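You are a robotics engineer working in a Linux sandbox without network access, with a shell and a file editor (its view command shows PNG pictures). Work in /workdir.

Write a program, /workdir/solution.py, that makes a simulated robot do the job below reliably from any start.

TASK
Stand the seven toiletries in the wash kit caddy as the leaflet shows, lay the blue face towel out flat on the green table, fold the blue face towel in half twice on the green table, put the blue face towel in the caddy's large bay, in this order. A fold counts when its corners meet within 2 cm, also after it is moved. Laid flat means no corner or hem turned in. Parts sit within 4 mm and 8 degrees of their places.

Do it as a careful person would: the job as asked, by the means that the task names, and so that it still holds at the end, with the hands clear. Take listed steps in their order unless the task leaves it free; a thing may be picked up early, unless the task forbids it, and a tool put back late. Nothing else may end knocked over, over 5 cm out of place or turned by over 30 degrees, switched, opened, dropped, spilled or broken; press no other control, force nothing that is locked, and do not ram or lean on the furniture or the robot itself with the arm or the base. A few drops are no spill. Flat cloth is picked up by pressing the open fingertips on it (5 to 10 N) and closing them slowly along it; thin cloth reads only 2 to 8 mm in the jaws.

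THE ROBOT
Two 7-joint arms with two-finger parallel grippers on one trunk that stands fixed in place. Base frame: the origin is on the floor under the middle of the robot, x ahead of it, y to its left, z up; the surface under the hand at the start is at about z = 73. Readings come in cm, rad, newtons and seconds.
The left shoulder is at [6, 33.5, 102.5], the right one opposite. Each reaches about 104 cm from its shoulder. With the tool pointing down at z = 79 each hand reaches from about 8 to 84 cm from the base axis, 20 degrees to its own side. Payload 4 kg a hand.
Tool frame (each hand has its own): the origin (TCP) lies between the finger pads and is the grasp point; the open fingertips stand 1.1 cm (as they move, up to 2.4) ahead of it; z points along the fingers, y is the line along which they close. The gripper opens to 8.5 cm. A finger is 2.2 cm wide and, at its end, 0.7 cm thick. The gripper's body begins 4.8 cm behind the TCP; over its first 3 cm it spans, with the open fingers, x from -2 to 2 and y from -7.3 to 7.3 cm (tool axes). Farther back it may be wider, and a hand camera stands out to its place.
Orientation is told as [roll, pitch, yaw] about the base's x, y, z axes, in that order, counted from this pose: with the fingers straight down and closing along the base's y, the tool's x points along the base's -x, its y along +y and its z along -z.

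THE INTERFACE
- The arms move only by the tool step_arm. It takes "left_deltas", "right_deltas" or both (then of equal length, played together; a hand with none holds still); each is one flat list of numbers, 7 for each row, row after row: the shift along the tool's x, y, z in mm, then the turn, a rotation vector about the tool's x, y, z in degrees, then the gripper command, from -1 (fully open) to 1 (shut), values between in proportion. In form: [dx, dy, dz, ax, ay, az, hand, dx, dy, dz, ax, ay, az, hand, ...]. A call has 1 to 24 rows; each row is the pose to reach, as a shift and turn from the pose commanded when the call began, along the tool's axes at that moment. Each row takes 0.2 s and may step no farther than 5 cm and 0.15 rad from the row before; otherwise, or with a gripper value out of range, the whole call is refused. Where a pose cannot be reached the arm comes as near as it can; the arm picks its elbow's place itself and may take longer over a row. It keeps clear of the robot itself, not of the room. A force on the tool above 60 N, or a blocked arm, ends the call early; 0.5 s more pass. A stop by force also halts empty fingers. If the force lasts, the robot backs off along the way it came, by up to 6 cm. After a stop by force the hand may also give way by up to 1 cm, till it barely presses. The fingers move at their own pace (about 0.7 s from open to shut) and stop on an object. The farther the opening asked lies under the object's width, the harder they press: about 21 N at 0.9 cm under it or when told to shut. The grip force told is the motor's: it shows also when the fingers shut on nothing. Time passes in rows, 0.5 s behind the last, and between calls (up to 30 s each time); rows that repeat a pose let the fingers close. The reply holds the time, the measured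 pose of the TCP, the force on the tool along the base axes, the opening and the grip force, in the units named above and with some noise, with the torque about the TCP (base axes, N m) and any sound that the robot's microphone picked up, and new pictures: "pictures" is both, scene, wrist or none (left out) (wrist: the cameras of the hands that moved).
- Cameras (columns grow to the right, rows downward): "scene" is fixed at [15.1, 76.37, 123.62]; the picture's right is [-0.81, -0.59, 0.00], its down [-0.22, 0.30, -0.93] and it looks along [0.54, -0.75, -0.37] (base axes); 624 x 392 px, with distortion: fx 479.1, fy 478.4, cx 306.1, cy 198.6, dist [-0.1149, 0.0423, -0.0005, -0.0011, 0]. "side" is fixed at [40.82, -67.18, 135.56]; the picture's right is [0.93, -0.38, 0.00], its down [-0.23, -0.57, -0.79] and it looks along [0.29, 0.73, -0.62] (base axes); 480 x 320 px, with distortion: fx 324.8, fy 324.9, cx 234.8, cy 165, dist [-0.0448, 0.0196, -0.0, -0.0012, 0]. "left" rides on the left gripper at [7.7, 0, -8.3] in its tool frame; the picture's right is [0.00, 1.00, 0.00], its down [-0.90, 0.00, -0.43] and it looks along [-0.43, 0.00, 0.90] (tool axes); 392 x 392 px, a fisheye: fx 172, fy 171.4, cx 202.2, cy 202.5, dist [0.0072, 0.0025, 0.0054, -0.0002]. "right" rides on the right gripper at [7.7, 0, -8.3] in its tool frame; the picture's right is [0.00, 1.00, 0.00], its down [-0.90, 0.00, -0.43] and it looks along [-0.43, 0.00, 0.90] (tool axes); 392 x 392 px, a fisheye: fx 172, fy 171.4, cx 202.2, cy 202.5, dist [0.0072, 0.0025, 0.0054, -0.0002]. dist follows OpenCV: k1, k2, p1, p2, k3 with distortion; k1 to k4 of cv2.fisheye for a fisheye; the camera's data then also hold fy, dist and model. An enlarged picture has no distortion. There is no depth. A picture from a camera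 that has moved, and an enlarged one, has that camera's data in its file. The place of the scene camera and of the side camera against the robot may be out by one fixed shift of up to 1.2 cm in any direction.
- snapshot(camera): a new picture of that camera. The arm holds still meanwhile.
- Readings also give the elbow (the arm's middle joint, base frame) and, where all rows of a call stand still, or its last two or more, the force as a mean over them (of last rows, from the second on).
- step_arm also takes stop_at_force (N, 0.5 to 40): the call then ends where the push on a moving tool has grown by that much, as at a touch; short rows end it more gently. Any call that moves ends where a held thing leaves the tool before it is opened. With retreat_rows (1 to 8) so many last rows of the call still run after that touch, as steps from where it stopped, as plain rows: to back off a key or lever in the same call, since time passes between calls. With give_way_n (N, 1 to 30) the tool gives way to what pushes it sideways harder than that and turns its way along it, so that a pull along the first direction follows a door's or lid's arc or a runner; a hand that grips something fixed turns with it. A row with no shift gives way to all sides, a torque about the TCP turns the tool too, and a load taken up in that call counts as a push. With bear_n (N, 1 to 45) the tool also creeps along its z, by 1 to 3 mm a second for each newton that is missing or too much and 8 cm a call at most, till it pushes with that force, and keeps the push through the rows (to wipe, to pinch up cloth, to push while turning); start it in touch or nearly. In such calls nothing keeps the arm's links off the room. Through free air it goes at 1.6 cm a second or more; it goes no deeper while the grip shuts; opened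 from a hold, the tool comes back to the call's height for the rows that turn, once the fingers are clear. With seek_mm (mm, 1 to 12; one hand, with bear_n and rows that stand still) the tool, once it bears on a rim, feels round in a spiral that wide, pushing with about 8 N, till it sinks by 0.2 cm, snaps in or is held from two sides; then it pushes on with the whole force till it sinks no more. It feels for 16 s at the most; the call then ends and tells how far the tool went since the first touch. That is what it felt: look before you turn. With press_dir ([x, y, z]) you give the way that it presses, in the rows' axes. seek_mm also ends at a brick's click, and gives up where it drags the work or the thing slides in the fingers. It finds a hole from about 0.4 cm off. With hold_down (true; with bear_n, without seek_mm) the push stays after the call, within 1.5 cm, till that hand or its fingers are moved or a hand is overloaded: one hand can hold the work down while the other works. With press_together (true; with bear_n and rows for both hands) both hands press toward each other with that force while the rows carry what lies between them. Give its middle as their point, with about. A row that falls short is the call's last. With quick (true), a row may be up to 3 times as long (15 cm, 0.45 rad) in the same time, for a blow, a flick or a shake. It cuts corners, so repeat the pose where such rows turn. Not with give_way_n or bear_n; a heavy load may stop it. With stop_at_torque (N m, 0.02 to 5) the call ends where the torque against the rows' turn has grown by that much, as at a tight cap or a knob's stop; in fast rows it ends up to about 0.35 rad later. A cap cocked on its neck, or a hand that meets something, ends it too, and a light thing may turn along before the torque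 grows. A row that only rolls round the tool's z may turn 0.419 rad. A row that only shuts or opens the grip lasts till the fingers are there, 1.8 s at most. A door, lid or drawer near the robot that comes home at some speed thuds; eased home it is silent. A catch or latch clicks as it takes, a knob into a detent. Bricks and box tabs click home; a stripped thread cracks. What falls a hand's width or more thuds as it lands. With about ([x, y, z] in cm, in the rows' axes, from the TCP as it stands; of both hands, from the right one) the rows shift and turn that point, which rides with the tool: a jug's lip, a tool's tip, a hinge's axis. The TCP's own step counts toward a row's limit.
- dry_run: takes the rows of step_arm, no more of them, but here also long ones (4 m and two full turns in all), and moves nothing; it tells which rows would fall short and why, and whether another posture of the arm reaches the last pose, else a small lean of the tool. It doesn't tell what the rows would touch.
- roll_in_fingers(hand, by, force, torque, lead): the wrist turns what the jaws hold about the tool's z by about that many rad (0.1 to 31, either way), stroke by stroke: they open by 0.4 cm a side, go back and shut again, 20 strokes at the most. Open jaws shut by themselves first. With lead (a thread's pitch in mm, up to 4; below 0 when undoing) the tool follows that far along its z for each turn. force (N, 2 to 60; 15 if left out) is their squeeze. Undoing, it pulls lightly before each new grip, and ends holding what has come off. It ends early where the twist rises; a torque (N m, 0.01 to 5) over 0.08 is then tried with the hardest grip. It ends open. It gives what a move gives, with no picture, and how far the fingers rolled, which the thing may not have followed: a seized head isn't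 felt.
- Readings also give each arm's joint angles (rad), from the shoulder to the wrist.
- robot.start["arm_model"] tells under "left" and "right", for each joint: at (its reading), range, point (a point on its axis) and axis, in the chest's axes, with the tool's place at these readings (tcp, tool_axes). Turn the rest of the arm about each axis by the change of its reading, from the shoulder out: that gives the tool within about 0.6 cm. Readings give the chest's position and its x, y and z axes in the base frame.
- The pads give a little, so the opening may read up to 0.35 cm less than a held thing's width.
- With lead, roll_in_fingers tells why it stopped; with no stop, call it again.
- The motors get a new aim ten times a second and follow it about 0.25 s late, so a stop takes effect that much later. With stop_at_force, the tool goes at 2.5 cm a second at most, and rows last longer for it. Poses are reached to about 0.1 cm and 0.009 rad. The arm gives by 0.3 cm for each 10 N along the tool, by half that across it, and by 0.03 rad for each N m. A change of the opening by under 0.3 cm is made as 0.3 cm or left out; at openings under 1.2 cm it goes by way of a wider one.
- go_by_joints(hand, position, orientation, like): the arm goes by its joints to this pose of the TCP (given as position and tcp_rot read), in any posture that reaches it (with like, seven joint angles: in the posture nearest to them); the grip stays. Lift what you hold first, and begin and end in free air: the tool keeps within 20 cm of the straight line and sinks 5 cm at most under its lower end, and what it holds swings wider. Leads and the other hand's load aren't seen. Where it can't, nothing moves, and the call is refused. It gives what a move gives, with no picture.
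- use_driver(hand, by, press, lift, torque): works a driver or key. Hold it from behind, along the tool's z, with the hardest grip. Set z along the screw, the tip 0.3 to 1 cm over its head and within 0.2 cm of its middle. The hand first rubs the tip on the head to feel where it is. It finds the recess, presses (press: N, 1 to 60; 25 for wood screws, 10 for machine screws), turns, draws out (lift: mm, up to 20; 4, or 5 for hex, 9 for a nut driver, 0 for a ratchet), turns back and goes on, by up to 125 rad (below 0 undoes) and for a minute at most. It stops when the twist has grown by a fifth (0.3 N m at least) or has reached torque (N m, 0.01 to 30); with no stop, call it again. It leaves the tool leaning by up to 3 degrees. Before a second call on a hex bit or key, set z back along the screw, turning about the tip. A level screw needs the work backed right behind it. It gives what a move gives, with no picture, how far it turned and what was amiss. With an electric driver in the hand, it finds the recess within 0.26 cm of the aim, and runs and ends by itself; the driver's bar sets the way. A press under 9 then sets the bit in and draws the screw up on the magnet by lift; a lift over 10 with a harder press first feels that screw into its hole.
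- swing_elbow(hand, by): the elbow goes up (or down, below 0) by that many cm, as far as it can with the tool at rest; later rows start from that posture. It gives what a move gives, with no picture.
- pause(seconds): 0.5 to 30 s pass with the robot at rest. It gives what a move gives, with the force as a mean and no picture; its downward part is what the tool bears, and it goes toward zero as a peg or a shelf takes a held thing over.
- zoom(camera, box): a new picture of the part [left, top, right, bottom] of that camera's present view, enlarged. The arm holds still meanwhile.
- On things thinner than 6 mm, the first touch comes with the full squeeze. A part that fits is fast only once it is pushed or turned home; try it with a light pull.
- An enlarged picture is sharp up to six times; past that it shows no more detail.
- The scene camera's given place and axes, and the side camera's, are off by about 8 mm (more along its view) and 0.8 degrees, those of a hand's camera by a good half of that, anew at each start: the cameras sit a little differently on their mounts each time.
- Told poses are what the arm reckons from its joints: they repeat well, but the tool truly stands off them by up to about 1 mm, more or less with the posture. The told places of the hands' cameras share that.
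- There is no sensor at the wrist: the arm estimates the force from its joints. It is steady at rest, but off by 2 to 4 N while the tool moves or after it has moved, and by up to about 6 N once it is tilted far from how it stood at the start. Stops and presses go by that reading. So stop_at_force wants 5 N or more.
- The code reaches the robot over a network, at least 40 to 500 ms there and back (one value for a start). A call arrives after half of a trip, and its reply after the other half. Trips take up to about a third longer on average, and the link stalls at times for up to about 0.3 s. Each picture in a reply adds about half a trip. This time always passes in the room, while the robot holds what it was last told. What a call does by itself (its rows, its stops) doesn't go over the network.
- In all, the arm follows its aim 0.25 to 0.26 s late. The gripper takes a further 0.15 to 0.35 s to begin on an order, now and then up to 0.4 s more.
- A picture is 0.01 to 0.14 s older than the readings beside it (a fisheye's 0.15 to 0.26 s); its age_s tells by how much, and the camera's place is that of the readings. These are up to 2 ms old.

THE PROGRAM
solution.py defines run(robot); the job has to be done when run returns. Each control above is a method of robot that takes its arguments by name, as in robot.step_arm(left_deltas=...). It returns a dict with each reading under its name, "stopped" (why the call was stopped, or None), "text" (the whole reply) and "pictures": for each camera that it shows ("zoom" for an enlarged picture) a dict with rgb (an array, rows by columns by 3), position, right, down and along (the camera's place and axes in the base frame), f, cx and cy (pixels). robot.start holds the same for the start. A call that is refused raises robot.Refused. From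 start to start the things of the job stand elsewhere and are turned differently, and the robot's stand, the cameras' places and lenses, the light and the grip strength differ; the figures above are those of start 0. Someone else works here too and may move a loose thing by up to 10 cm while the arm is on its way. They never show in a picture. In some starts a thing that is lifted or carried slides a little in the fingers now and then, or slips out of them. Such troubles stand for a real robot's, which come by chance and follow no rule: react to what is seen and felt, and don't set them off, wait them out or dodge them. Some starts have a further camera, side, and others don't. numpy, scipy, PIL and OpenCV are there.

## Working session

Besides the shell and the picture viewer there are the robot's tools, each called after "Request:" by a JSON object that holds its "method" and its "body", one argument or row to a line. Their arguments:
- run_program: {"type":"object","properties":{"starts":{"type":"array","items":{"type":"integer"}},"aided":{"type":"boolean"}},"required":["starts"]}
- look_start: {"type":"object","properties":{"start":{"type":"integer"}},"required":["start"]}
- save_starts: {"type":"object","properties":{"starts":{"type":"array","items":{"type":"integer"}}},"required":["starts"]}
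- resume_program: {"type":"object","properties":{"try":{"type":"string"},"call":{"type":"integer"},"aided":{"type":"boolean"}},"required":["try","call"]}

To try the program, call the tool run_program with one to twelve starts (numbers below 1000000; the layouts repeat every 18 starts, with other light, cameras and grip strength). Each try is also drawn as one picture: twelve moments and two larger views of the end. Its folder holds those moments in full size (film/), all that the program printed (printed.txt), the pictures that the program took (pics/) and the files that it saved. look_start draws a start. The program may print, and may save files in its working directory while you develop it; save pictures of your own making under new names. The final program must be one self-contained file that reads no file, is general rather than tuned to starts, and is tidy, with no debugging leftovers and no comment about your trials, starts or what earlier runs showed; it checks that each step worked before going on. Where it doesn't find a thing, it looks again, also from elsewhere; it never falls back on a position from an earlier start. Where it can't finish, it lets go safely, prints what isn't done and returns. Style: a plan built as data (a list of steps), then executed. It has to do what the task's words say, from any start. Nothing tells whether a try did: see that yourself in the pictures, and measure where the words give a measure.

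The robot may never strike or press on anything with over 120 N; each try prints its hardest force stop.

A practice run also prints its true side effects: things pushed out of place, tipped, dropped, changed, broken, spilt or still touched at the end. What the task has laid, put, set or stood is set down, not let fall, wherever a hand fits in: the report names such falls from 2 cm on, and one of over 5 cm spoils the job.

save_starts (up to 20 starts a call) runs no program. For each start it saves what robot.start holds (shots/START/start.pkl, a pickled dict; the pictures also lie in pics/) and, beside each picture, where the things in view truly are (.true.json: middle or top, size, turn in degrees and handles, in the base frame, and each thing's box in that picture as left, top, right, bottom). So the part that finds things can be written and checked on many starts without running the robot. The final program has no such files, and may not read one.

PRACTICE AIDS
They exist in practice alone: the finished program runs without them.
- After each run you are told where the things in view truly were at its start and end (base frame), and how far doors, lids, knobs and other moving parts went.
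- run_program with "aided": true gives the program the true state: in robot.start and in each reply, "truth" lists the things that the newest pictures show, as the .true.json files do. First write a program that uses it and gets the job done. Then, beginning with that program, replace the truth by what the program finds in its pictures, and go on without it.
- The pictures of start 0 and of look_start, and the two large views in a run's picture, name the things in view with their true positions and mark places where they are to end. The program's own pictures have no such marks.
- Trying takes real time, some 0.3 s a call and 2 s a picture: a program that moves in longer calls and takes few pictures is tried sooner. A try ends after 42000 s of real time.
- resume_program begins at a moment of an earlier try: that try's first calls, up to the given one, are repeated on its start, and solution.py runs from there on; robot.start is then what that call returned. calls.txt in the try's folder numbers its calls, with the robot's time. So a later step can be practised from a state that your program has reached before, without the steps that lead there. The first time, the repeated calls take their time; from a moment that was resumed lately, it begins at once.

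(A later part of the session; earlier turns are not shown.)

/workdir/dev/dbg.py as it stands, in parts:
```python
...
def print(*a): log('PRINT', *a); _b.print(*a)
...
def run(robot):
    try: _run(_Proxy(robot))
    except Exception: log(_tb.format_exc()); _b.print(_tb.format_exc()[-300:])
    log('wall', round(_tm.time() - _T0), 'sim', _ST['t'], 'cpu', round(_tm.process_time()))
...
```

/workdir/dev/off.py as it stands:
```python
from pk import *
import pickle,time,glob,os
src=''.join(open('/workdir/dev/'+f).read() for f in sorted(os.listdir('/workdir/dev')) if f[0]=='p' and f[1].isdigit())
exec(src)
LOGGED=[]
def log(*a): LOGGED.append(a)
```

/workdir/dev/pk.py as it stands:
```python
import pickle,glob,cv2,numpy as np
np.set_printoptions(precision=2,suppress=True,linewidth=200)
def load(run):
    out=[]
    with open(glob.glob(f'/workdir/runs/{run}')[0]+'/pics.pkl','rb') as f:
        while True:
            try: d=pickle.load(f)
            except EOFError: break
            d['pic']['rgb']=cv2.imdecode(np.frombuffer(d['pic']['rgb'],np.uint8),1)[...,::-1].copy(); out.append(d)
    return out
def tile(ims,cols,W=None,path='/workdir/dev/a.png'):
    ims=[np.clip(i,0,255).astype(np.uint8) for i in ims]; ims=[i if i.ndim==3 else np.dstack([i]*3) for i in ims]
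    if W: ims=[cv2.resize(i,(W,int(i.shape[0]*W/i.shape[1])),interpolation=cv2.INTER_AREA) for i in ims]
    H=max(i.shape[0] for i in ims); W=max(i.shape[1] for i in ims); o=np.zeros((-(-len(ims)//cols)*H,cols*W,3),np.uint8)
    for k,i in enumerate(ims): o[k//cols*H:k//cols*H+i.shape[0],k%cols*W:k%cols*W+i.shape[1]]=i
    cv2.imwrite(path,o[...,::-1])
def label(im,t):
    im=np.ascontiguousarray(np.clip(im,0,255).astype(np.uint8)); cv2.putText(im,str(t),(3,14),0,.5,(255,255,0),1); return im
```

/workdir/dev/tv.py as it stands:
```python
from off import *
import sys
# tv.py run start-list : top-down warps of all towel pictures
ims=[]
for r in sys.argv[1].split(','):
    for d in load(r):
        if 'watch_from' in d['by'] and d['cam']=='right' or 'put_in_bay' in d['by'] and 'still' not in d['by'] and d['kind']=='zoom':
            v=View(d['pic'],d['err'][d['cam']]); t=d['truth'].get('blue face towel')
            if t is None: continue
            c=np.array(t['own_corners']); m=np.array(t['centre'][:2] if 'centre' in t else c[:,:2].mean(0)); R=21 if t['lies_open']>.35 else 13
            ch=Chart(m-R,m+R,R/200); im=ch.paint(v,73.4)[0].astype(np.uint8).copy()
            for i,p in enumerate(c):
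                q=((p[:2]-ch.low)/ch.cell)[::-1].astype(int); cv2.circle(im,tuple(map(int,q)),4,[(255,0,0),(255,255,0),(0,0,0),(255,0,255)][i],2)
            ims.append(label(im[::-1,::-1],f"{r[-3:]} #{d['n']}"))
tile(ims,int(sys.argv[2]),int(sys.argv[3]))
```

Request:
{"method": "run_program", "body": {
  "starts": [180,181,182,183,184,185,186,187,188,190],
  "aided": true
}}

```text
start 180: the program ran to its end; ended at 188 s after 94 calls; force stops 0; side effects: face towel is still touched; picture: runs/012_start180/film.png
truly, at the start (base frame, cm): wash kit caddy middle [68.3, -17.0, 74.2], turned -90.0 degrees; shampoo bottle middle [42.0, -16.0, 77.4], turned -10.0 degrees; cologne bottle middle [73.1, -32.0, 77.4], turned 170.0 degrees; mouthwash bottle middle [41.9, -29.4, 76.9], turned -152.0 degrees; lotion bottle middle [61.0, -31.9, 77.0], turned 88.0 degrees; soap box middle [48.8, -13.9, 76.6], turned -121.0 degrees; toothpaste box middle [50.9, -31.6, 78.2], turned -32.0 degrees; talc box middle [51.5, 11.9, 76.8], turned 148.0 degrees; blue face towel middle [67.7, 12.7, 74.7], its own corners [[66.6, 15.3, 73.3], [58.6, 10.3, 76.1], [74.8, 0.6, 73.3], [75.7, 25.5, 73.6]], 44% lying open; green table top [74.7, 32.0, 73.0], turned -90.0 degrees; caddy's large bay top [73.1, -17.0, 73.4], turned -90.0 degrees; price block middle [46.2, 30.0, 75.0], turned -90.0 degrees; orange plug middle [49.6, -42.2, 73.5], turned 0.0 degrees; green plug middle [45.2, -42.1, 73.6], turned 0.0 degrees; red plug middle [54.2, -42.2, 73.5], turned 0.0 degrees; blue plug middle [58.7, -53.6, 73.6], turned 0.0 degrees
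truly, at the end (base frame, cm): wash kit caddy middle [68.3, -17.0, 74.2], turned -90.0 degrees; shampoo bottle middle [42.0, -16.0, 77.4], turned -10.0 degrees; cologne bottle middle [73.1, -32.0, 77.4], turned 170.0 degrees; mouthwash bottle middle [41.9, -29.4, 76.9], turned -152.0 degrees; lotion bottle middle [61.0, -31.9, 77.0], turned 88.0 degrees; soap box middle [48.8, -13.9, 76.6], turned -121.0 degrees; toothpaste box middle [50.9, -31.6, 78.2], turned -32.0 degrees; talc box middle [51.5, 11.9, 76.8], turned 148.0 degrees; blue face towel middle [86.6, 26.7, 90.3], its own corners [[86.3, 39.7, 103.6], [84.7, 11.9, 102.9], [86.5, 14.2, 75.0], [88.7, 41.9, 78.0]], 9% lying open; green table top [74.7, 32.0, 73.0], turned -90.0 degrees; caddy's large bay top [73.1, -17.0, 73.4], turned -90.0 degrees; wash kit leaflet middle [94.6, -13.9, 86.3], turned -92.0 degrees; yellow t-shirt middle [61.9, 53.0, 75.2], its own corners (two of the hem, then the upper outer ends) [[56.9, 50.6, 73.3], [62.3, 53.6, 73.2], [65.1, 46.8, 73.1], [57.5, 64.5, 73.1]], the middle of its top edge [66.4, 56.5, 73.2], 22% lying open
^^^^^^^^^^
  File "solution.py", line 1318, in lead
    job.body.move(legs, step=step, within=1.5)
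    ~~~~~~~~~~~~~^^^^^^^^^^^^^^^^^^^^^^^^^^^^^
  File "solution.py", line 321, in move
    raise Trouble(stopped or "a hand did not reach its place")
<run_path>.Trouble: a hand did not reach its place

start 181: the program ran to its end; ended at 171 s after 81 calls; force stops 0; side effects: none; picture: runs/012_start181/film.png
truly, at the start (base frame, cm): wash kit caddy middle [58.5, -25.0, 74.2], turned -88.0 degrees; shampoo bottle middle [43.1, -8.9, 77.4], turned 22.0 degrees; cologne bottle middle [40.9, -37.6, 77.4], turned -180.0 degrees; mouthwash bottle middle [32.7, -29.9, 76.9], turned 74.0 degrees; lotion bottle middle [62.6, -39.0, 77.0], turned -101.0 degrees; soap box middle [36.2, -21.7, 76.6], turned 105.0 degrees; toothpaste box middle [39.1, -33.3, 78.2], turned 0.0 degrees; talc box middle [36.3, -10.1, 76.8], turned 173.0 degrees; blue face towel middle [56.9, 11.9, 74.8], its own corners [[56.1, 13.5, 73.3], [47.5, 7.4, 75.3], [64.4, 0.3, 73.3], [64.8, 24.4, 73.5]], 41% lying open; green table top [64.7, 27.0, 73.0], turned -90.0 degrees; caddy's large bay top [63.3, -24.8, 73.4], turned -88.0 degrees; red plug middle [44.2, -47.2, 73.5], turned 0.0 degrees; orange plug middle [39.6, -47.2, 73.5], turned 0.0 degrees; blue plug middle [48.7, -58.6, 73.6], turned 0.0 degrees; green plug middle [35.2, -47.1, 73.6], turned 0.0 degrees; price block middle [36.2, 25.0, 75.0], turned -90.0 degrees
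truly, at the end (base frame, cm): wash kit caddy middle [58.5, -25.0, 74.2], turned -88.0 degrees; shampoo bottle middle [43.1, -8.9, 77.4], turned 22.0 degrees; cologne bottle middle [40.9, -37.6, 77.4], turned -180.0 degrees; mouthwash bottle middle [32.7, -29.9, 76.9], turned 74.0 degrees; lotion bottle middle [62.6, -39.0, 77.0], turned -101.0 degrees; soap box middle [36.2, -21.7, 76.6], turned 105.0 degrees; toothpaste box middle [39.1, -33.3, 78.2], turned 0.0 degrees; talc box middle [36.3, -10.1, 76.8], turned 173.0 degrees; blue face towel middle [56.4, 11.9, 73.6], its own corners [[47.1, 22.0, 73.6], [43.3, -2.6, 73.4], [71.5, 0.5, 73.3], [66.6, 25.8, 73.3]], 83% lying open; green table top [64.7, 27.0, 73.0], turned -90.0 degrees; caddy's large bay top [63.3, -24.8, 73.4], turned -88.0 degrees; price block middle [36.2, 25.0, 75.0], turned -90.0 degrees; yellow t-shirt middle [51.9, 48.0, 75.2], its own corners (two of the hem, then the upper outer ends) [[46.9, 45.7, 73.3], [52.3, 48.6, 73.2], [55.1, 41.8, 73.1], [47.5, 59.5, 73.1]], the middle of its top edge [56.4, 51.5, 73.2], 22% lying open; wash kit leaflet middle [84.6, -19.5, 86.3], turned -90.0 degrees
^^^^^
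  File "solution.py", line 1550, in run
    lay_out(job,a)
    ~~~~~~~^^^^^^^
  File "solution.py", line 1479, in lay_out
    held=pinch(job,*pinches); x,y=job.work_place
  File "solution.py", line 1300, in pinch
    raise Trouble("the towel has moved")
<run_path>.Trouble: the towel has moved

start 182: the program ran to its end; ended at 391 s after 193 calls; force stops 0; side effects: none; picture: runs/012_start182/film.png
truly, at the start (base frame, cm): wash kit caddy middle [57.4, -16.0, 74.2], turned -89.0 degrees; shampoo bottle middle [40.8, -1.1, 77.4], turned 1.0 degrees; cologne bottle middle [39.0, -16.7, 77.4], turned 36.0 degrees; mouthwash bottle middle [64.3, -30.3, 76.9], turned -156.0 degrees; lotion bottle middle [37.6, -29.9, 77.0], turned -138.0 degrees; soap box middle [37.1, -9.7, 76.6], turned -42.0 degrees; toothpaste box middle [41.5, 5.9, 78.2], turned -48.0 degrees; talc box middle [37.5, -23.3, 76.8], turned 70.0 degrees; blue face towel middle [53.6, 15.2, 74.7], its own corners [[52.5, 16.9, 73.3], [43.3, 11.5, 75.1], [60.1, 2.4, 73.3], [63.2, 27.4, 73.5]], 44% lying open; green table top [64.7, 32.0, 73.0], turned -90.0 degrees; caddy's large bay top [62.2, -15.9, 73.4], turned -89.0 degrees; price block middle [36.2, 30.0, 75.0], turned -90.0 degrees; red plug middle [44.2, -42.2, 73.5], turned 0.0 degrees; orange plug middle [39.6, -42.2, 73.5], turned 0.0 degrees; green plug middle [35.2, -42.1, 73.6], turned 0.0 degrees; wash kit leaflet middle [84.8, -13.8, 86.3], turned -89.0 degrees
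truly, at the end (base frame, cm): wash kit caddy middle [57.4, -16.0, 74.2], turned -89.0 degrees; shampoo bottle middle [40.8, -1.1, 77.4], turned 1.0 degrees; cologne bottle middle [39.0, -16.7, 77.4], turned 36.0 degrees; mouthwash bottle middle [64.3, -30.3, 76.9], turned -156.0 degrees; lotion bottle middle [37.6, -29.9, 77.0], turned -138.0 degrees; soap box middle [37.1, -9.7, 76.6], turned -42.0 degrees; toothpaste box middle [41.5, 5.9, 78.2], turned -48.0 degrees; talc box middle [37.5, -23.3, 76.8], turned 70.0 degrees; blue face towel middle [63.4, 16.8, 74.2], its own corners [[68.4, 8.3, 74.3], [68.9, 7.9, 73.6], [69.2, 9.4, 73.3], [67.5, 9.9, 75.3]], 27% lying open; green table top [64.7, 32.0, 73.0], turned -90.0 degrees; caddy's large bay top [62.2, -15.9, 73.4], turned -89.0 degrees; yellow t-shirt middle [51.9, 53.0, 75.2], its own corners (two of the hem, then the upper outer ends) [[46.9, 50.7, 73.3], [52.3, 53.6, 73.2], [55.1, 46.8, 73.1], [47.5, 64.5, 73.1]], the middle of its top edge [56.4, 56.5, 73.2], 22% lying open; price block middle [36.2, 30.0, 75.0], turned -90.0 degrees; wash kit leaflet middle [84.8, -13.8, 86.3], turned -89.0 degrees
ile "solution.py", line 1442, in pinch1
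    body.move({hand:raised(each.pose,3.0)},step=2.0)
    ~~~~~~~~~^^^^^^^^^^^^^^^^^^^^^^^^^^^^^^^^^^^^^^^
  File "solution.py", line 321, in move
    raise Trouble(stopped or "a hand did not reach its place")
<run_path>.Trouble: a hand did not reach its place

start 183: the program ran to its end; ended at 408 s after 236 calls; force stops 0; side effects: none; picture: runs/012_start183/film.png
truly, at the start (base frame, cm): wash kit caddy middle [58.4, -29.1, 74.2], turned -93.0 degrees; shampoo bottle middle [68.4, -43.4, 77.4], turned -44.0 degrees; cologne bottle middle [44.8, -13.1, 77.4], turned 26.0 degrees; mouthwash bottle middle [38.1, -22.8, 76.9], turned -10.0 degrees; lotion bottle middle [32.4, -44.2, 77.0], turned -16.0 degrees; soap box middle [33.1, -13.0, 76.6], turned 93.0 degrees; toothpaste box middle [34.6, -36.3, 78.2], turned -118.0 degrees; talc box middle [40.7, 2.2, 76.8], turned -25.0 degrees; blue face towel middle [59.9, 7.0, 74.7], its own corners [[59.0, 8.7, 73.3], [49.3, 3.5, 74.7], [66.5, -6.6, 73.3], [70.2, 18.6, 73.5]], 46% lying open; green table top [64.7, 22.0, 73.0], turned -90.0 degrees; caddy's large bay top [63.2, -29.4, 73.4], turned -93.0 degrees; red plug middle [44.2, -52.2, 73.5], turned 0.0 degrees; price block middle [36.2, 20.0, 75.0], turned -90.0 degrees; orange plug middle [39.6, -52.2, 73.5], turned 0.0 degrees; green plug middle [35.2, -52.1, 73.6], turned 0.0 degrees; blue plug middle [48.7, -63.6, 73.6], turned 0.0 degrees
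truly, at the end (base frame, cm): wash kit caddy middle [58.4, -29.1, 74.2], turned -93.0 degrees; shampoo bottle middle [68.4, -43.4, 77.4], turned -44.0 degrees; cologne bottle middle [44.8, -13.1, 77.4], turned 26.0 degrees; mouthwash bottle middle [38.1, -22.8, 76.9], turned -10.0 degrees; lotion bottle middle [32.4, -44.2, 77.0], turned -16.0 degrees; soap box middle [33.1, -13.0, 76.6], turned 93.0 degrees; toothpaste box middle [34.6, -36.3, 78.2], turned -118.0 degrees; talc box middle [40.7, 2.2, 76.8], turned -25.0 degrees; blue face towel middle [63.0, -29.7, 75.3], its own corners [[68.8, -36.3, 74.7], [68.9, -35.4, 73.7], [67.0, -31.8, 75.0], [69.8, -35.0, 76.4]], 23% lying open; green table top [64.7, 22.0, 73.0], turned -90.0 degrees; caddy's large bay top [63.2, -29.4, 73.4], turned -93.0 degrees; price block middle [36.2, 20.0, 75.0], turned -90.0 degrees; yellow t-shirt middle [51.9, 43.0, 75.2], its own corners (two of the hem, then the upper outer ends) [[46.9, 40.7, 73.3], [52.3, 43.6, 73.2], [55.1, 36.8, 73.1], [47.5, 54.5, 73.1]], the middle of its top edge [56.4, 46.5, 73.2], 22% lying open; red plug middle [44.2, -52.2, 73.5], turned 0.0 degrees; wash kit leaflet middle [87.0, -20.4, 86.3], turned -94.0 degrees; orange plug middle [39.6, -52.2, 73.5], turned 0.0 degrees

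start 184: the program ran to its end; ended at 361 s after 220 calls; force stops 0; side effects: none; picture: runs/012_start184/film.png
truly, at the start (base frame, cm): wash kit caddy middle [63.5, -25.8, 74.2], turned -93.0 degrees; shampoo bottle middle [44.3, -26.0, 77.4], turned 79.0 degrees; cologne bottle middle [38.0, -29.1, 77.4], turned -10.0 degrees; mouthwash bottle middle [73.7, -42.8, 76.9], turned 171.0 degrees; lotion bottle middle [50.5, -39.9, 77.0], turned -23.0 degrees; soap box middle [41.3, -14.3, 76.6], turned -92.0 degrees; toothpaste box middle [41.9, -38.8, 78.2], turned -3.0 degrees; talc box middle [46.0, 1.6, 76.8], turned -122.0 degrees; blue face towel middle [59.4, 6.3, 74.7], its own corners [[58.2, 8.5, 73.3], [49.3, 1.6, 76.8], [62.3, -6.4, 73.3], [70.0, 17.4, 73.5]], 43% lying open; green table top [69.7, 22.0, 73.0], turned -90.0 degrees; caddy's large bay top [68.2, -26.1, 73.4], turned -93.0 degrees; red plug middle [49.2, -52.2, 73.5], turned 0.0 degrees; orange plug middle [44.6, -52.2, 73.5], turned 0.0 degrees; price block middle [41.2, 20.0, 75.0], turned -90.0 degrees; green plug middle [40.2, -52.1, 73.6], turned 0.0 degrees; blue plug middle [53.7, -63.5, 73.6], turned 0.0 degrees
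truly, at the end (base frame, cm): wash kit caddy middle [64.2, -25.7, 74.2], turned -92.0 degrees; shampoo bottle middle [44.3, -26.0, 77.4], turned 79.0 degrees; cologne bottle middle [38.0, -29.1, 77.4], turned -10.0 degrees; mouthwash bottle middle [73.7, -42.8, 76.9], turned 171.0 degrees; lotion bottle middle [50.5, -39.9, 77.0], turned -23.0 degrees; soap box middle [41.3, -14.3, 76.6], turned -92.0 degrees; toothpaste box middle [41.9, -38.8, 78.2], turned -3.0 degrees; talc box middle [46.0, 1.6, 76.8], turned -122.0 degrees; blue face towel middle [71.2, -27.7, 75.6], its own corners [[77.2, -34.1, 74.6], [77.4, -31.6, 74.6], [77.4, -31.4, 73.9], [77.4, -33.9, 75.9]], 23% lying open; green table top [69.7, 22.0, 73.0], turned -90.0 degrees; caddy's large bay top [69.0, -25.9, 73.4], turned -92.0 degrees; price block middle [41.2, 20.0, 75.0], turned -90.0 degrees; yellow t-shirt middle [56.9, 43.0, 75.2], its own corners (two of the hem, then the upper outer ends) [[51.8, 40.7, 73.3], [57.3, 43.6, 73.2], [60.1, 36.8, 73.1], [52.5, 54.5, 73.1]], the middle of its top edge [61.4, 46.5, 73.2], 22% lying open; wash kit leaflet middle [92.0, -20.0, 86.3], turned -91.0 degrees; red plug middle [49.2, -52.2, 73.5], turned 0.0 degrees; orange plug middle [44.6, -52.2, 73.5], turned 0.0 degrees

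start 185: the program ran to its end; ended at 501 s after 248 calls; force stops 0; side effects: none; picture: runs/012_start185/film.png
truly, at the start (base frame, cm): wash kit caddy middle [58.3, -27.0, 74.2], turned -90.0 degrees; shampoo bottle middle [36.6, -33.6, 77.4], turned -1.0 degrees; cologne bottle middle [44.3, -41.9, 77.4], turned 39.0 degrees; mouthwash bottle middle [67.0, -42.8, 76.9], turned 49.0 degrees; lotion bottle middle [37.2, -41.5, 77.0], turned -69.0 degrees; soap box middle [35.0, -5.3, 76.6], turned 148.0 degrees; toothpaste box middle [36.0, -16.1, 78.2], turned -170.0 degrees; talc box middle [50.7, -42.9, 76.8], turned 161.0 degrees; blue face towel middle [52.0, 4.5, 74.8], its own corners [[51.5, 6.2, 73.3], [43.2, 0.3, 75.7], [60.4, -6.6, 73.3], [57.8, 18.4, 73.5]], 43% lying open; green table top [64.7, 22.0, 73.0], turned -90.0 degrees; caddy's large bay top [63.1, -27.0, 73.4], turned -90.0 degrees; red plug middle [44.2, -52.2, 73.5], turned 0.0 degrees; orange plug middle [39.6, -52.2, 73.5], turned 0.0 degrees; green plug middle [35.2, -52.1, 73.6], turned 0.0 degrees; blue plug middle [48.7, -63.6, 73.6], turned 0.0 degrees; price block middle [36.2, 20.0, 75.0], turned -90.0 degrees
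truly, at the end (base frame, cm): wash kit caddy middle [58.3, -27.0, 74.2], turned -90.0 degrees; shampoo bottle middle [36.6, -33.6, 77.4], turned -1.0 degrees; cologne bottle middle [44.3, -41.9, 77.4], turned 39.0 degrees; mouthwash bottle middle [67.0, -42.8, 76.9], turned 49.0 degrees; lotion bottle middle [37.2, -41.5, 77.0], turned -69.0 degrees; soap box middle [35.0, -5.3, 76.6], turned 148.0 degrees; toothpaste box middle [36.0, -16.1, 78.2], turned -170.0 degrees; talc box middle [50.7, -42.9, 76.8], turned 161.0 degrees; blue face towel middle [63.7, -27.8, 75.3], its own corners [[71.0, -33.6, 74.0], [70.7, -31.4, 73.7], [67.6, -34.6, 73.7], [70.6, -32.8, 75.3]], 22% lying open; green table top [64.7, 22.0, 73.0], turned -90.0 degrees; caddy's large bay top [63.1, -27.0, 73.4], turned -90.0 degrees; price block middle [36.2, 20.0, 75.0], turned -90.0 degrees; yellow t-shirt middle [51.9, 43.0, 75.2], its own corners (two of the hem, then the upper outer ends) [[46.9, 40.7, 73.3], [52.3, 43.6, 73.2], [55.1, 36.8, 73.1], [47.5, 54.5, 73.1]], the middle of its top edge [56.4, 46.5, 73.2], 22% lying open; wash kit leaflet middle [84.8, -23.7, 86.3], turned -89.0 degrees; red plug middle [44.2, -52.2, 73.5], turned 0.0 degrees; orange plug middle [39.6, -52.2, 73.5], turned 0.0 degrees

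start 186: the program ran to its end; ended at 202 s after 95 calls; force stops 0; side effects: face towel is still touched; picture: runs/012_start186/film.png
truly, at the start (base frame, cm): wash kit caddy middle [63.3, -32.0, 74.2], turned -90.0 degrees; shampoo bottle middle [44.3, -32.8, 77.4], turned -42.0 degrees; cologne bottle middle [39.4, -41.2, 77.4], turned 7.0 degrees; mouthwash bottle middle [71.7, -45.9, 76.9], turned 12.0 degrees; lotion bottle middle [45.2, -43.7, 77.0], turned -156.0 degrees; soap box middle [45.2, -11.3, 76.6], turned 144.0 degrees; toothpaste box middle [43.0, -17.0, 78.2], turned -163.0 degrees; talc box middle [43.0, -21.8, 76.8], turned 161.0 degrees; blue face towel middle [61.6, 0.7, 74.6], its own corners [[60.7, 2.2, 73.3], [52.3, -3.8, 75.3], [69.8, -10.9, 73.3], [69.3, 14.8, 73.5]], 45% lying open; green table top [69.7, 17.0, 73.0], turned -90.0 degrees; caddy's large bay top [68.1, -32.0, 73.4], turned -90.0 degrees; price block middle [41.2, 15.0, 75.0], turned -90.0 degrees; red plug middle [49.2, -57.2, 73.5], turned 0.0 degrees; orange plug middle [44.6, -57.2, 73.5], turned 0.0 degrees; green plug middle [40.2, -57.1, 73.6], turned 0.0 degrees; yellow t-shirt middle [56.9, 38.0, 75.2], its own corners (two of the hem, then the upper outer ends) [[51.9, 35.6, 73.3], [57.3, 38.6, 73.2], [60.1, 31.8, 73.1], [52.5, 49.5, 73.1]], the middle of its top edge [61.4, 41.5, 73.2], 22% lying open
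truly, at the end (base frame, cm): wash kit caddy middle [63.0, -32.0, 74.2], turned -89.0 degrees; shampoo bottle middle [44.3, -32.8, 77.4], turned -42.0 degrees; cologne bottle middle [39.4, -41.2, 77.4], turned 7.0 degrees; mouthwash bottle middle [71.7, -45.9, 76.9], turned 12.0 degrees; lotion bottle middle [45.2, -43.7, 77.0], turned -156.0 degrees; soap box middle [45.2, -11.3, 76.6], turned 144.0 degrees; toothpaste box middle [43.0, -17.0, 78.2], turned -163.0 degrees; talc box middle [43.0, -21.8, 76.8], turned 161.0 degrees; blue face towel middle [91.7, 13.1, 89.2], its own corners [[90.8, 25.1, 103.8], [90.1, -1.7, 101.9], [91.3, 0.6, 73.9], [93.6, 28.7, 76.4]], 8% lying open; green table top [69.7, 17.0, 73.0], turned -90.0 degrees; caddy's large bay top [67.8, -31.9, 73.4], turned -89.0 degrees; wash kit leaflet middle [88.5, -31.4, 86.3], turned -85.0 degrees
^^^^^^^^^^
  File "solution.py", line 1318, in lead
    job.body.move(legs, step=step, within=1.5)
    ~~~~~~~~~~~~~^^^^^^^^^^^^^^^^^^^^^^^^^^^^^
  File "solution.py", line 321, in move
    raise Trouble(stopped or "a hand did not reach its place")
<run_path>.Trouble: a hand did not reach its place

start 187: the program ran to its end; ended at 464 s after 256 calls; force stops 0; side effects: none; picture: runs/012_start187/film.png
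truly, at the start (base frame, cm): wash kit caddy middle [53.3, -22.0, 74.2], turned -90.0 degrees; shampoo bottle middle [49.2, -36.3, 77.4], turned -49.0 degrees; cologne bottle middle [32.7, -12.3, 77.4], turned 33.0 degrees; mouthwash bottle middle [27.9, -31.3, 76.9], turned 169.0 degrees; lotion bottle middle [35.5, -37.4, 77.0], turned -63.0 degrees; soap box middle [34.1, -29.9, 76.6], turned -82.0 degrees; toothpaste box middle [33.5, -18.9, 78.2], turned 113.0 degrees; talc box middle [33.1, 7.1, 76.8], turned 122.0 degrees; blue face towel middle [45.9, 9.2, 74.7], its own corners [[44.8, 10.5, 73.4], [36.7, 3.6, 75.1], [54.8, -1.8, 73.3], [52.9, 23.4, 73.5]], 44% lying open; green table top [59.7, 27.0, 73.0], turned -90.0 degrees; caddy's large bay top [58.1, -22.0, 73.4], turned -90.0 degrees; price block middle [31.2, 25.0, 75.0], turned -90.0 degrees; red plug middle [39.2, -47.2, 73.5], turned 0.0 degrees; orange plug middle [34.6, -47.2, 73.5], turned 0.0 degrees; green plug middle [30.2, -47.1, 73.6], turned 0.0 degrees; blue plug middle [43.7, -58.6, 73.6], turned 0.0 degrees
truly, at the end (base frame, cm): wash kit caddy middle [53.1, -23.6, 74.2], turned -93.0 degrees; shampoo bottle middle [49.2, -36.3, 77.4], turned -49.0 degrees; cologne bottle middle [32.7, -12.3, 77.4], turned 33.0 degrees; mouthwash bottle middle [27.9, -31.3, 76.9], turned 169.0 degrees; lotion bottle middle [35.5, -37.4, 77.0], turned -63.0 degrees; soap box middle [34.1, -29.9, 76.6], turned -82.0 degrees; toothpaste box middle [33.5, -18.9, 78.2], turned 113.0 degrees; talc box middle [33.1, 7.1, 76.8], turned 122.0 degrees; blue face towel middle [58.8, -21.8, 75.7], its own corners [[64.7, -27.6, 73.9], [64.3, -26.2, 74.5], [65.2, -25.7, 75.8], [64.8, -28.0, 76.8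]], 21% lying open; green table top [59.7, 27.0, 73.0], turned -90.0 degrees; caddy's large bay top [57.9, -23.8, 73.4], turned -93.0 degrees; price block middle [31.2, 25.0, 75.0], turned -90.0 degrees; wash kit leaflet middle [80.5, -19.0, 86.3], turned -89.0 degrees; yellow t-shirt middle [46.9, 48.0, 75.2], its own corners (two of the hem, then the upper outer ends) [[41.9, 45.7, 73.3], [47.3, 48.6, 73.2], [50.1, 41.8, 73.1], [42.5, 59.5, 73.1]], the middle of its top edge [51.4, 51.5, 73.2], 22% lying open; red plug middle [39.2, -47.2, 73.5], turned 0.0 degrees; orange plug middle [34.6, -47.2, 73.5], turned 0.0 degrees

start 188: the program ran to its end; ended at 167 s after 86 calls; force stops 0; side effects: none; picture: runs/012_start188/film.png
truly, at the start (base frame, cm): wash kit caddy middle [59.0, -26.5, 74.2], turned -93.0 degrees; shampoo bottle middle [33.8, -31.2, 77.4], turned -143.0 degrees; cologne bottle middle [43.6, -41.6, 77.4], turned -38.0 degrees; mouthwash bottle middle [39.4, -19.7, 76.9], turned 1.0 degrees; lotion bottle middle [50.6, -42.6, 77.0], turned 1.0 degrees; soap box middle [38.1, -9.8, 76.6], turned 73.0 degrees; toothpaste box middle [33.8, -24.3, 78.2], turned -179.0 degrees; talc box middle [40.1, -35.9, 76.8], turned 21.0 degrees; blue face towel middle [50.4, 1.6, 74.7], its own corners [[49.8, 4.4, 73.4], [40.3, -5.2, 75.8], [52.6, -10.2, 73.3], [60.4, 12.4, 73.3]], 41% lying open; green table top [64.7, 22.0, 73.0], turned -90.0 degrees; caddy's large bay top [63.8, -26.7, 73.4], turned -93.0 degrees; price block middle [36.2, 20.0, 75.0], turned -90.0 degrees; red plug middle [44.2, -52.2, 73.5], turned 0.0 degrees; orange plug middle [39.6, -52.2, 73.5], turned 0.0 degrees; green plug middle [35.2, -52.1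, 73.6], turned 0.0 degrees; blue plug middle [48.7, -63.6, 73.6], turned 0.0 degrees
truly, at the end (base frame, cm): wash kit caddy middle [59.0, -26.5, 74.2], turned -93.0 degrees; shampoo bottle middle [33.8, -31.2, 77.4], turned -143.0 degrees; cologne bottle middle [43.6, -41.6, 77.4], turned -38.0 degrees; mouthwash bottle middle [39.4, -19.7, 76.9], turned 1.0 degrees; lotion bottle middle [50.6, -42.6, 77.0], turned 1.0 degrees; soap box middle [41.5, -10.8, 74.4], turned 87.0 degrees; toothpaste box middle [33.8, -24.3, 78.2], turned -179.0 degrees; talc box middle [40.1, -35.9, 76.8], turned 21.0 degrees; blue face towel middle [57.7, 3.6, 73.3], its own corners [[44.0, 17.7, 73.7], [43.7, -10.6, 73.2], [71.8, -10.3, 73.3], [71.7, 17.7, 74.1]], 99% lying open; green table top [64.7, 22.0, 73.0], turned -90.0 degrees; caddy's large bay top [63.8, -26.7, 73.4], turned -93.0 degrees; price block middle [36.2, 20.0, 75.0], turned -90.0 degrees; yellow t-shirt middle [51.9, 43.0, 75.2], its own corners (two of the hem, then the upper outer ends) [[46.9, 40.7, 73.3], [52.3, 43.6, 73.2], [55.1, 36.8, 73.1], [47.5, 54.5, 73.1]], the middle of its top edge [56.4, 46.5, 73.2], 22% lying open; wash kit leaflet middle [86.2, -20.6, 86.3], turned -90.0 degrees; red plug middle [44.2, -52.2, 73.5], turned 0.0 degrees; orange plug middle [39.6, -52.2, 73.5], turned 0.0 degrees
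^^^^^^^^^^^^^^^^^^^^^^^^^^^^^^^^^^^^^^^^^^^^^^^^^^^
  File "solution.py", line 1317, in lead
    holds_cloth(job, legs)
    ~~~~~~~~~~~^^^^^^^^^^^
  File "solution.py", line 1312, in holds_cloth
    raise Trouble("the towel is not in the fingers")
<run_path>.Trouble: the towel is not in the fingers

start 190: the program ran to its end; ended at 225 s after 118 calls; force stops 0; side effects: tee price tipped; tee price was pushed out of place; picture: runs/012_start190/film.png
truly, at the start (base frame, cm): wash kit caddy middle [53.5, -16.2, 74.2], turned -91.0 degrees; shampoo bottle middle [55.6, -30.0, 77.4], turned 26.0 degrees; cologne bottle middle [40.2, -31.0, 77.4], turned 104.0 degrees; mouthwash bottle middle [32.1, -28.6, 76.9], turned -29.0 degrees; lotion bottle middle [61.9, -32.8, 77.0], turned -137.0 degrees; soap box middle [33.7, -3.9, 76.6], turned -170.0 degrees; toothpaste box middle [34.2, -14.1, 78.2], turned 72.0 degrees; talc box middle [49.3, -31.2, 76.8], turned -128.0 degrees; blue face towel middle [46.7, 16.0, 74.8], its own corners [[46.6, 18.9, 73.3], [35.7, 9.8, 75.3], [48.3, 3.9, 73.3], [57.1, 25.3, 73.3]], 41% lying open; green table top [59.7, 32.0, 73.0], turned -90.0 degrees; caddy's large bay top [58.3, -16.3, 73.4], turned -91.0 degrees; price block middle [31.2, 30.0, 75.0], turned -90.0 degrees; red plug middle [39.2, -42.2, 73.5], turned 0.0 degrees; wash kit leaflet middle [80.1, -13.9, 86.3], turned -88.0 degrees; orange plug middle [34.6, -42.2, 73.5], turned 0.0 degrees; yellow t-shirt middle [46.9, 53.0, 75.2], its own corners (two of the hem, then the upper outer ends) [[41.9, 50.7, 73.3], [47.3, 53.6, 73.2], [50.1, 46.8, 73.1], [42.5, 64.5, 73.1]], the middle of its top edge [51.4, 56.5, 73.2], 22% lying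 open
truly, at the end (base frame, cm): wash kit caddy middle [53.5, -16.2, 74.2], turned -91.0 degrees; shampoo bottle middle [55.6, -30.0, 77.4], turned 26.0 degrees; cologne bottle middle [40.2, -31.0, 77.4], turned 104.0 degrees; mouthwash bottle middle [32.1, -28.6, 76.9], turned -29.0 degrees; lotion bottle middle [61.9, -32.8, 77.0], turned -137.0 degrees; soap box middle [33.7, -3.9, 76.6], turned -170.0 degrees; toothpaste box middle [34.2, -14.1, 78.2], turned 72.0 degrees; talc box middle [49.3, -31.2, 76.8], turned -128.0 degrees; blue face towel middle [49.3, 16.7, 73.3], its own corners [[34.4, 30.7, 73.2], [35.3, 2.6, 73.3], [63.8, 3.1, 73.3], [62.8, 31.5, 73.6]], 100% lying open; green table top [59.7, 32.0, 73.0], turned -90.0 degrees; caddy's large bay top [58.3, -16.3, 73.4], turned -91.0 degrees; price block middle [33.3, 30.0, 74.4], turned -91.0 degrees; yellow t-shirt middle [46.9, 53.0, 75.2], its own corners (two of the hem, then the upper outer ends) [[41.9, 50.7, 73.3], [47.3, 53.6, 73.2], [50.1, 46.8, 73.1], [42.5, 64.5, 73.1]], the middle of its top edge [51.4, 56.5, 73.2], 22% lying open
^^^^^^^^^^^^^^^^^^^^^^^^^^^^^^^^^^^^^^^^^^^^^^^^^^^
  File "solution.py", line 1317, in lead
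    holds_cloth(job, legs)
    ~~~~~~~~~~~^^^^^^^^^^^
  File "solution.py", line 1312, in holds_cloth
    raise Trouble("the towel is not in the fingers")
<run_path>.Trouble: the towel is not in the fingers
```

```bash
cd /workdir && sed -i 's/_b.print(_tb.format_exc()\[-300:\])/_b.print("X")/' dev/dbg.py; python3 dev/ts.py 012; grep -h "work place" runs/012*/log.txt | tr '\n' ' '
```

```text
== 180 L0 
  ends32 e0.1 g0.7/0.38 open0.97 top74.6 c2[90.9,18.6] c3[-3.6,26.8,0.8] c1[-27.8,-4.7] open0.97 top74.6 c2[90.9,18.6] c3[-3.6,26.8,0.8] c1[-27.8,-4.7] r-1.4..0.8 
  ends01 e0.6 g0.38/0.32 !!Traceback (most recent call last): 
== 181 L1 
  ends32 e1.1 g0.59/0.77 span 18.02 open0.83 top76.2 c2[71.5,0.5] c3[-4.9,25.3,0.0] c1[-28.2,-3.1] r-6.8..-0.4 
  ends01 e1.6 !!Traceback (most recent call last): 
== 182 L2 
  ends32 e0.1 g1.04/0.72 open1.0 top74.1 c2[70.0,8.9] c3[3.8,27.7,0.0] c1[-27.7,3.6] r-0.5..0.8 
  ends01 e0.3 g0.6/0.48 open1.0 top73.8 c2[71.6,12.7] c3[-2.0,28.5,0.0] c1[-28.7,-1.6] r-0.2..1.1 g0.64/0.32 F1 L[1.8,-0.7,1.0] R[0.0,-0.7,0.9] c3[-1.1,28.6]
  r-0.6..0.9 roll2=1 g0.8 rel2=plain F2 c2[70.1,12.4] 0[-0.7,-1.3,1.3] 1[0.0,-0.7,0.7] 3[-2.3,0.3,2.2] max2.5/3.2
  r-0.9..-0.2 first=1 carry=edge g1.48 CAR c2[69.2,9.4] 0[-0.8,-1.1,1.0] 1[-0.3,-1.5,0.3] 3[-1.7,0.5,2.0] max2.4/3.0
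  carry=corner !!Traceback (most recent call last): 
== 183 L3 
  ends32 e0.2 g0.72/0.52 open1.0 top73.8 c2[76.7,-0.9] c3[-1.9,27.8,0.0] c1[-28.3,-3.0] open1.0 top73.8 c2[76.7,-0.9] c3[-1.9,27.8,0.0] c1[-28.3,-3.0] r-0.5..0.6 g0.64/0.68 F1 L[0.2,-0.4,1.1] R[0.6,-0.5,1.1] c3[-0.9,28.5]
  r-0.4..0.5 roll2=1 g0.88 rel2=sweep F2 c2[76.0,-1.2] 0[0.8,-2.2,0.9] 1[0.7,-0.5,0.5] 3[0.9,-0.4,2.2] max2.3/2.5
  r-1.3..0.4 first=1 carry=edge g1.52 CAR c2[75.7,-5.3] 0[0.7,-0.3,1.1] 1[0.6,-0.1,0.5] 3[1.1,1.2,1.8] max1.6/2.4
  carry=corner g1.56 CAR c2[76.4,-6.8] 0[1.9,-1.2,0.9] 1[1.7,-0.8,0.0] 3[2.3,0.5,1.4] max2.4/2.7
  carry=edge g1.64 BAY c2[67.0,-31.8] 0[1.8,-4.5,-0.3] 1[1.9,-3.6,-1.3] 3[2.8,-3.2,1.4] max4.8/4.9
  pos 3.9,-2.2 
== 184 L4 
  ends32 e0.2 g0.77/0.45 open1.0 top74.3 c2[77.4,-9.2] c3[-0.4,28.3,0.6] c1[-27.3,-0.5] r-0.5..0.6 g0.63/0.63 F1 L[2.0,-0.8,0.2] R[0.5,-1.0,0.9] c3[-1.7,28.4]
  r-0.1..0.9 roll2=0 g0.77 rel2=plain F2 c2[78.6,-8.4] 0[0.7,-2.5,0.2] 1[0.5,-1.1,0.3] 3[-0.9,-2.0,1.2] max2.6/2.6
  r-1.5..0.7 first=0 carry=corner g0.84 CAR c2[79.4,-10.3] 0[1.0,-2.5,0.0] 1[0.0,-1.4,0.0] 3[0.1,-1.9,1.3] max2.7/2.7
  carry=edge g1.4 CAR c2[79.3,-13.8] 0[0.9,-0.6,0.6] 1[0.3,0.6,0.5] 3[-0.1,-0.5,1.5] max1.3/1.6
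  carry=corner g1.15 BAY c2[77.4,-31.4] 0[-0.2,-2.7,0.7] 1[0.0,-0.2,0.7] 3[0.0,-2.5,2.0] max2.7/3.2
  pos 9.4,-4.8 
== 185 L5 
  ends32 e0.1 g0.72/0.42 open0.92 top76.2 c2[72.0,-7.7] c3[-2.2,27.7,0.7] c1[-28.3,-1.5] r-4.9..0.7 
  ends01 e0.2 g0.8/0.27 open1.0 top74.0 c2[69.4,-9.8] c3[-1.4,28.4,0.7] c1[-28.5,-1.0] r-0.1..1.0 g0.61/0.27 F1 L[2.2,-0.8,0.1] R[-0.1,-0.8,0.7] c3[-1.7,28.3]
  r-0.1..1.1 roll2=0 g0.87 rel2=sweep F2 c2[69.2,-9.1] 0[-0.5,-2.6,0.4] 1[-0.1,-0.8,0.5] 3[-2.3,-2.3,1.5] max3.3/3.6
  r-1.1..0.8 first=0 carry=corner g0.84 CAR c2[67.0,-11.3] 0[1.9,-0.5,0.4] 1[1.4,0.8,0.1] 3[1.3,0.3,1.5] max2.0/2.0
  carry=edge g1.56 CAR c2[64.9,-14.5] 0[3.7,0.7,0.2] 1[3.7,1.7,0.0] 3[3.4,1.7,1.3] max4.1/4.1
  carry=corner g1.06 BAY c2[67.6,-34.6] 0[3.4,1.0,0.3] 1[3.1,3.2,0.0] 3[3.0,1.8,1.6] max4.5/4.5
  pos 4.5,-7.5 
== 186 L6 
  ends32 e0.4 g0.7/0.39 open0.98 top73.9 c2[96.4,2.9] c3[-2.4,27.6,0.5] c1[-27.7,-4.2] open0.98 top73.9 c2[96.4,2.9] c3[-2.4,27.6,0.5] c1[-27.7,-4.2] r-0.6..1.2 
  ends01 e1.8 g0.27/0.55 !!Traceback (most recent call last): 
== 187 L7 
  ends32 e0.2 g0.45/0.45 open1.0 top74.0 c2[65.4,-6.9] c3[1.2,27.9,0.0] c1[-28.1,1.1] r-0.4..0.6 
  ends01 e0.2 g0.63/0.63 open0.98 top75.6 c2[61.3,-9.3] c3[0.9,28.5,0.0] c1[-28.6,1.2] open0.98 top75.6 c2[61.3,-9.3] c3[0.9,28.5,0.0] c1[-28.6,1.2] r-0.5..0.9 g0.56/0.56 F1 L[1.1,-1.0,1.2] R[0.4,-0.4,1.1] c3[0.6,28.6]
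  r-0.3..0.7 roll2=1 g0.73 rel2=sweep F2 c2[61.1,-9.3] 0[0.3,-2.1,1.0] 1[0.5,-0.3,0.5] 3[-0.2,-0.6,2.0] max2.1/2.3
  r-1.7..1.0 first=0 carry=corner g0.8 CAR c2[60.1,-10.2] 0[0.3,-2.2,0.0] 1[0.5,-0.5,0.4] 3[0.8,-1.0,2.0] max2.2/2.4
  carry=edge g1.47 CAR c2[59.6,-11.7] 0[-0.2,-1.2,-0.8] 1[-0.3,-0.6,0.0] 3[0.2,-1.5,1.9] max1.5/2.7
  carry=corner g0.94 BAY c2[65.2,-25.7] 0[-0.5,-1.9,-1.9] 1[-0.9,-0.5,-1.3] 3[-0.4,-2.3,1.0] max2.3/3.0
  pos 7.1,-3.8 
== 188 L8 
  ends32 e0.2 g0.77/0.44 open1.0 top74.1 c2[71.8,-10.3] c3[-0.1,28.0,0.8] c1[-27.8,-0.7] r-0.2..0.6 
  ends01 e0.3 g0.0/0.0 !!Traceback (most recent call last): 
== 190 L10 
  ends32 e0.1 g0.61/0.68 open0.96 top75.7 c2[66.9,9.0] c3[-2.5,22.6,0.0] c1[-27.7,-3.5] open0.96 top75.7 c2[66.9,9.0] c3[-2.5,22.6,0.0] c1[-27.7,-3.5] r-4.7..0.9 
  ends01 e0.4 g0.82/0.68 open1.0 top73.8 c2[63.8,3.1] c3[-1.0,28.4,0.3] c1[-28.5,-0.5] r-0.6..0.9 g0.0/0.0 !!Traceback (most recent call last): 
work place [74.25 25.74] work place [56.25  8.78] work place [57.25 25.54] work place [59.5   6.91] work place [63.5  4.7] work place [56.    3.21] work place [81.   12.23] work place [52.    8.33] work place [57.75  3.81] work place [50.5  16.45] 
```

```bash
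cd /workdir/dev && cat > pv.py <<'E'
from pk import *
import sys
# pv.py run pattern cols width [from to]: own pictures whose caller matches
ims=[]
for r in sys.argv[1].split(','):
  for d in load(r):
    if any(p in d['by'] for p in sys.argv[2].split(',')) and d['kind']=='zoom' and (len(sys.argv)<6 or int(sys.argv[5])<=d['n']<=int(sys.argv[6])):
        im=d['pic']['rgb']; W=int(sys.argv[4]); h,w=im.shape[:2]
        im=cv2.resize(im,(W,int(h*W/w)),interpolation=cv2.INTER_AREA)[:int(W*.85)]
        ims.append(label(im,f"{r[-3:]} #{d['n']} {d['by'][5:22]}"))
tile(ims,int(sys.argv[3])); print(len(ims))
E
python3 pv.py 012_start183 peek 6 300
```

```text
19
```

View /workdir/dev/a.png

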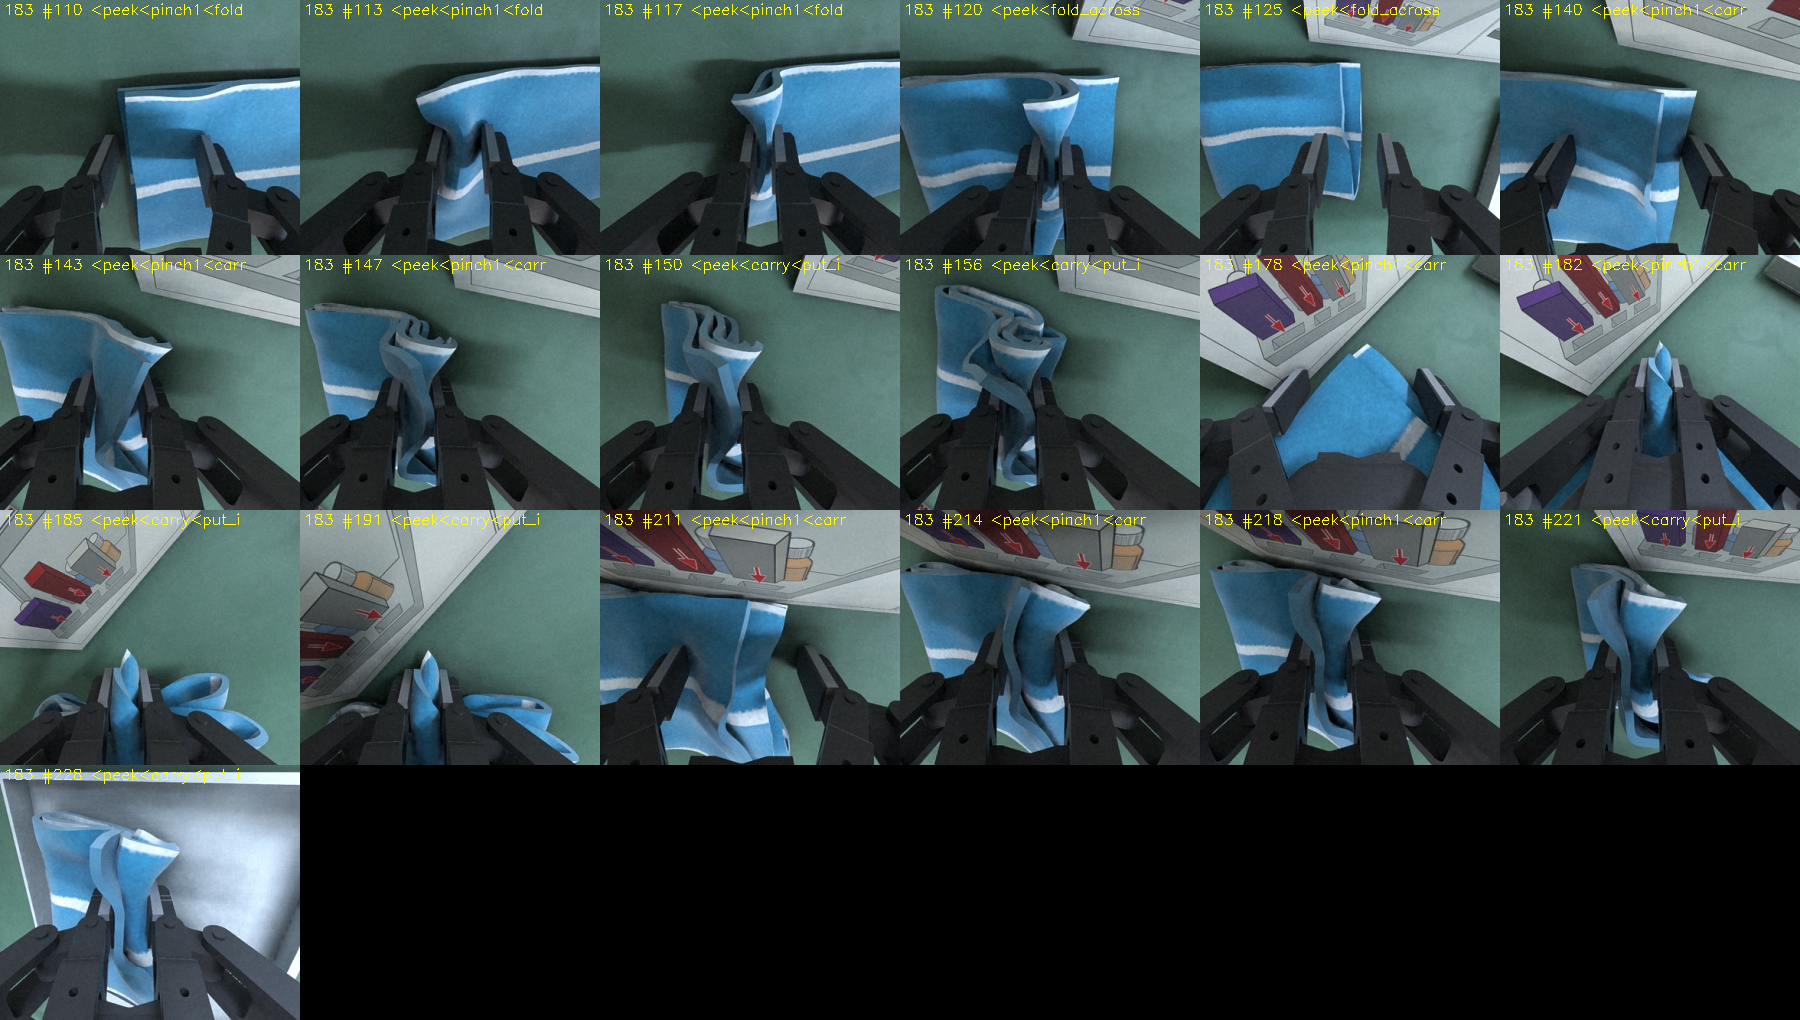

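```bash
cd /workdir/dev && sed -i "s/or 'put_in_bay' in d\['by'\] and 'still' not in d\['by'\] and d\['kind'\]=='zoom'/or 'put_in_bay' in d['by'] and 'still' not in d['by'] and 'peek' not in d['by'] and d['cam']=='right' and d['kind']=='zoom'/; s/            if t is None: continue/            if t is None or t['lies_open']>float(sys.argv[4] if len(sys.argv)>4 else 9): continue/" tv.py && python3 tv.py 012_start183,012_start184,012_start185,012_start187 4 330 0.35 && echo ok
```

```text
ok
```

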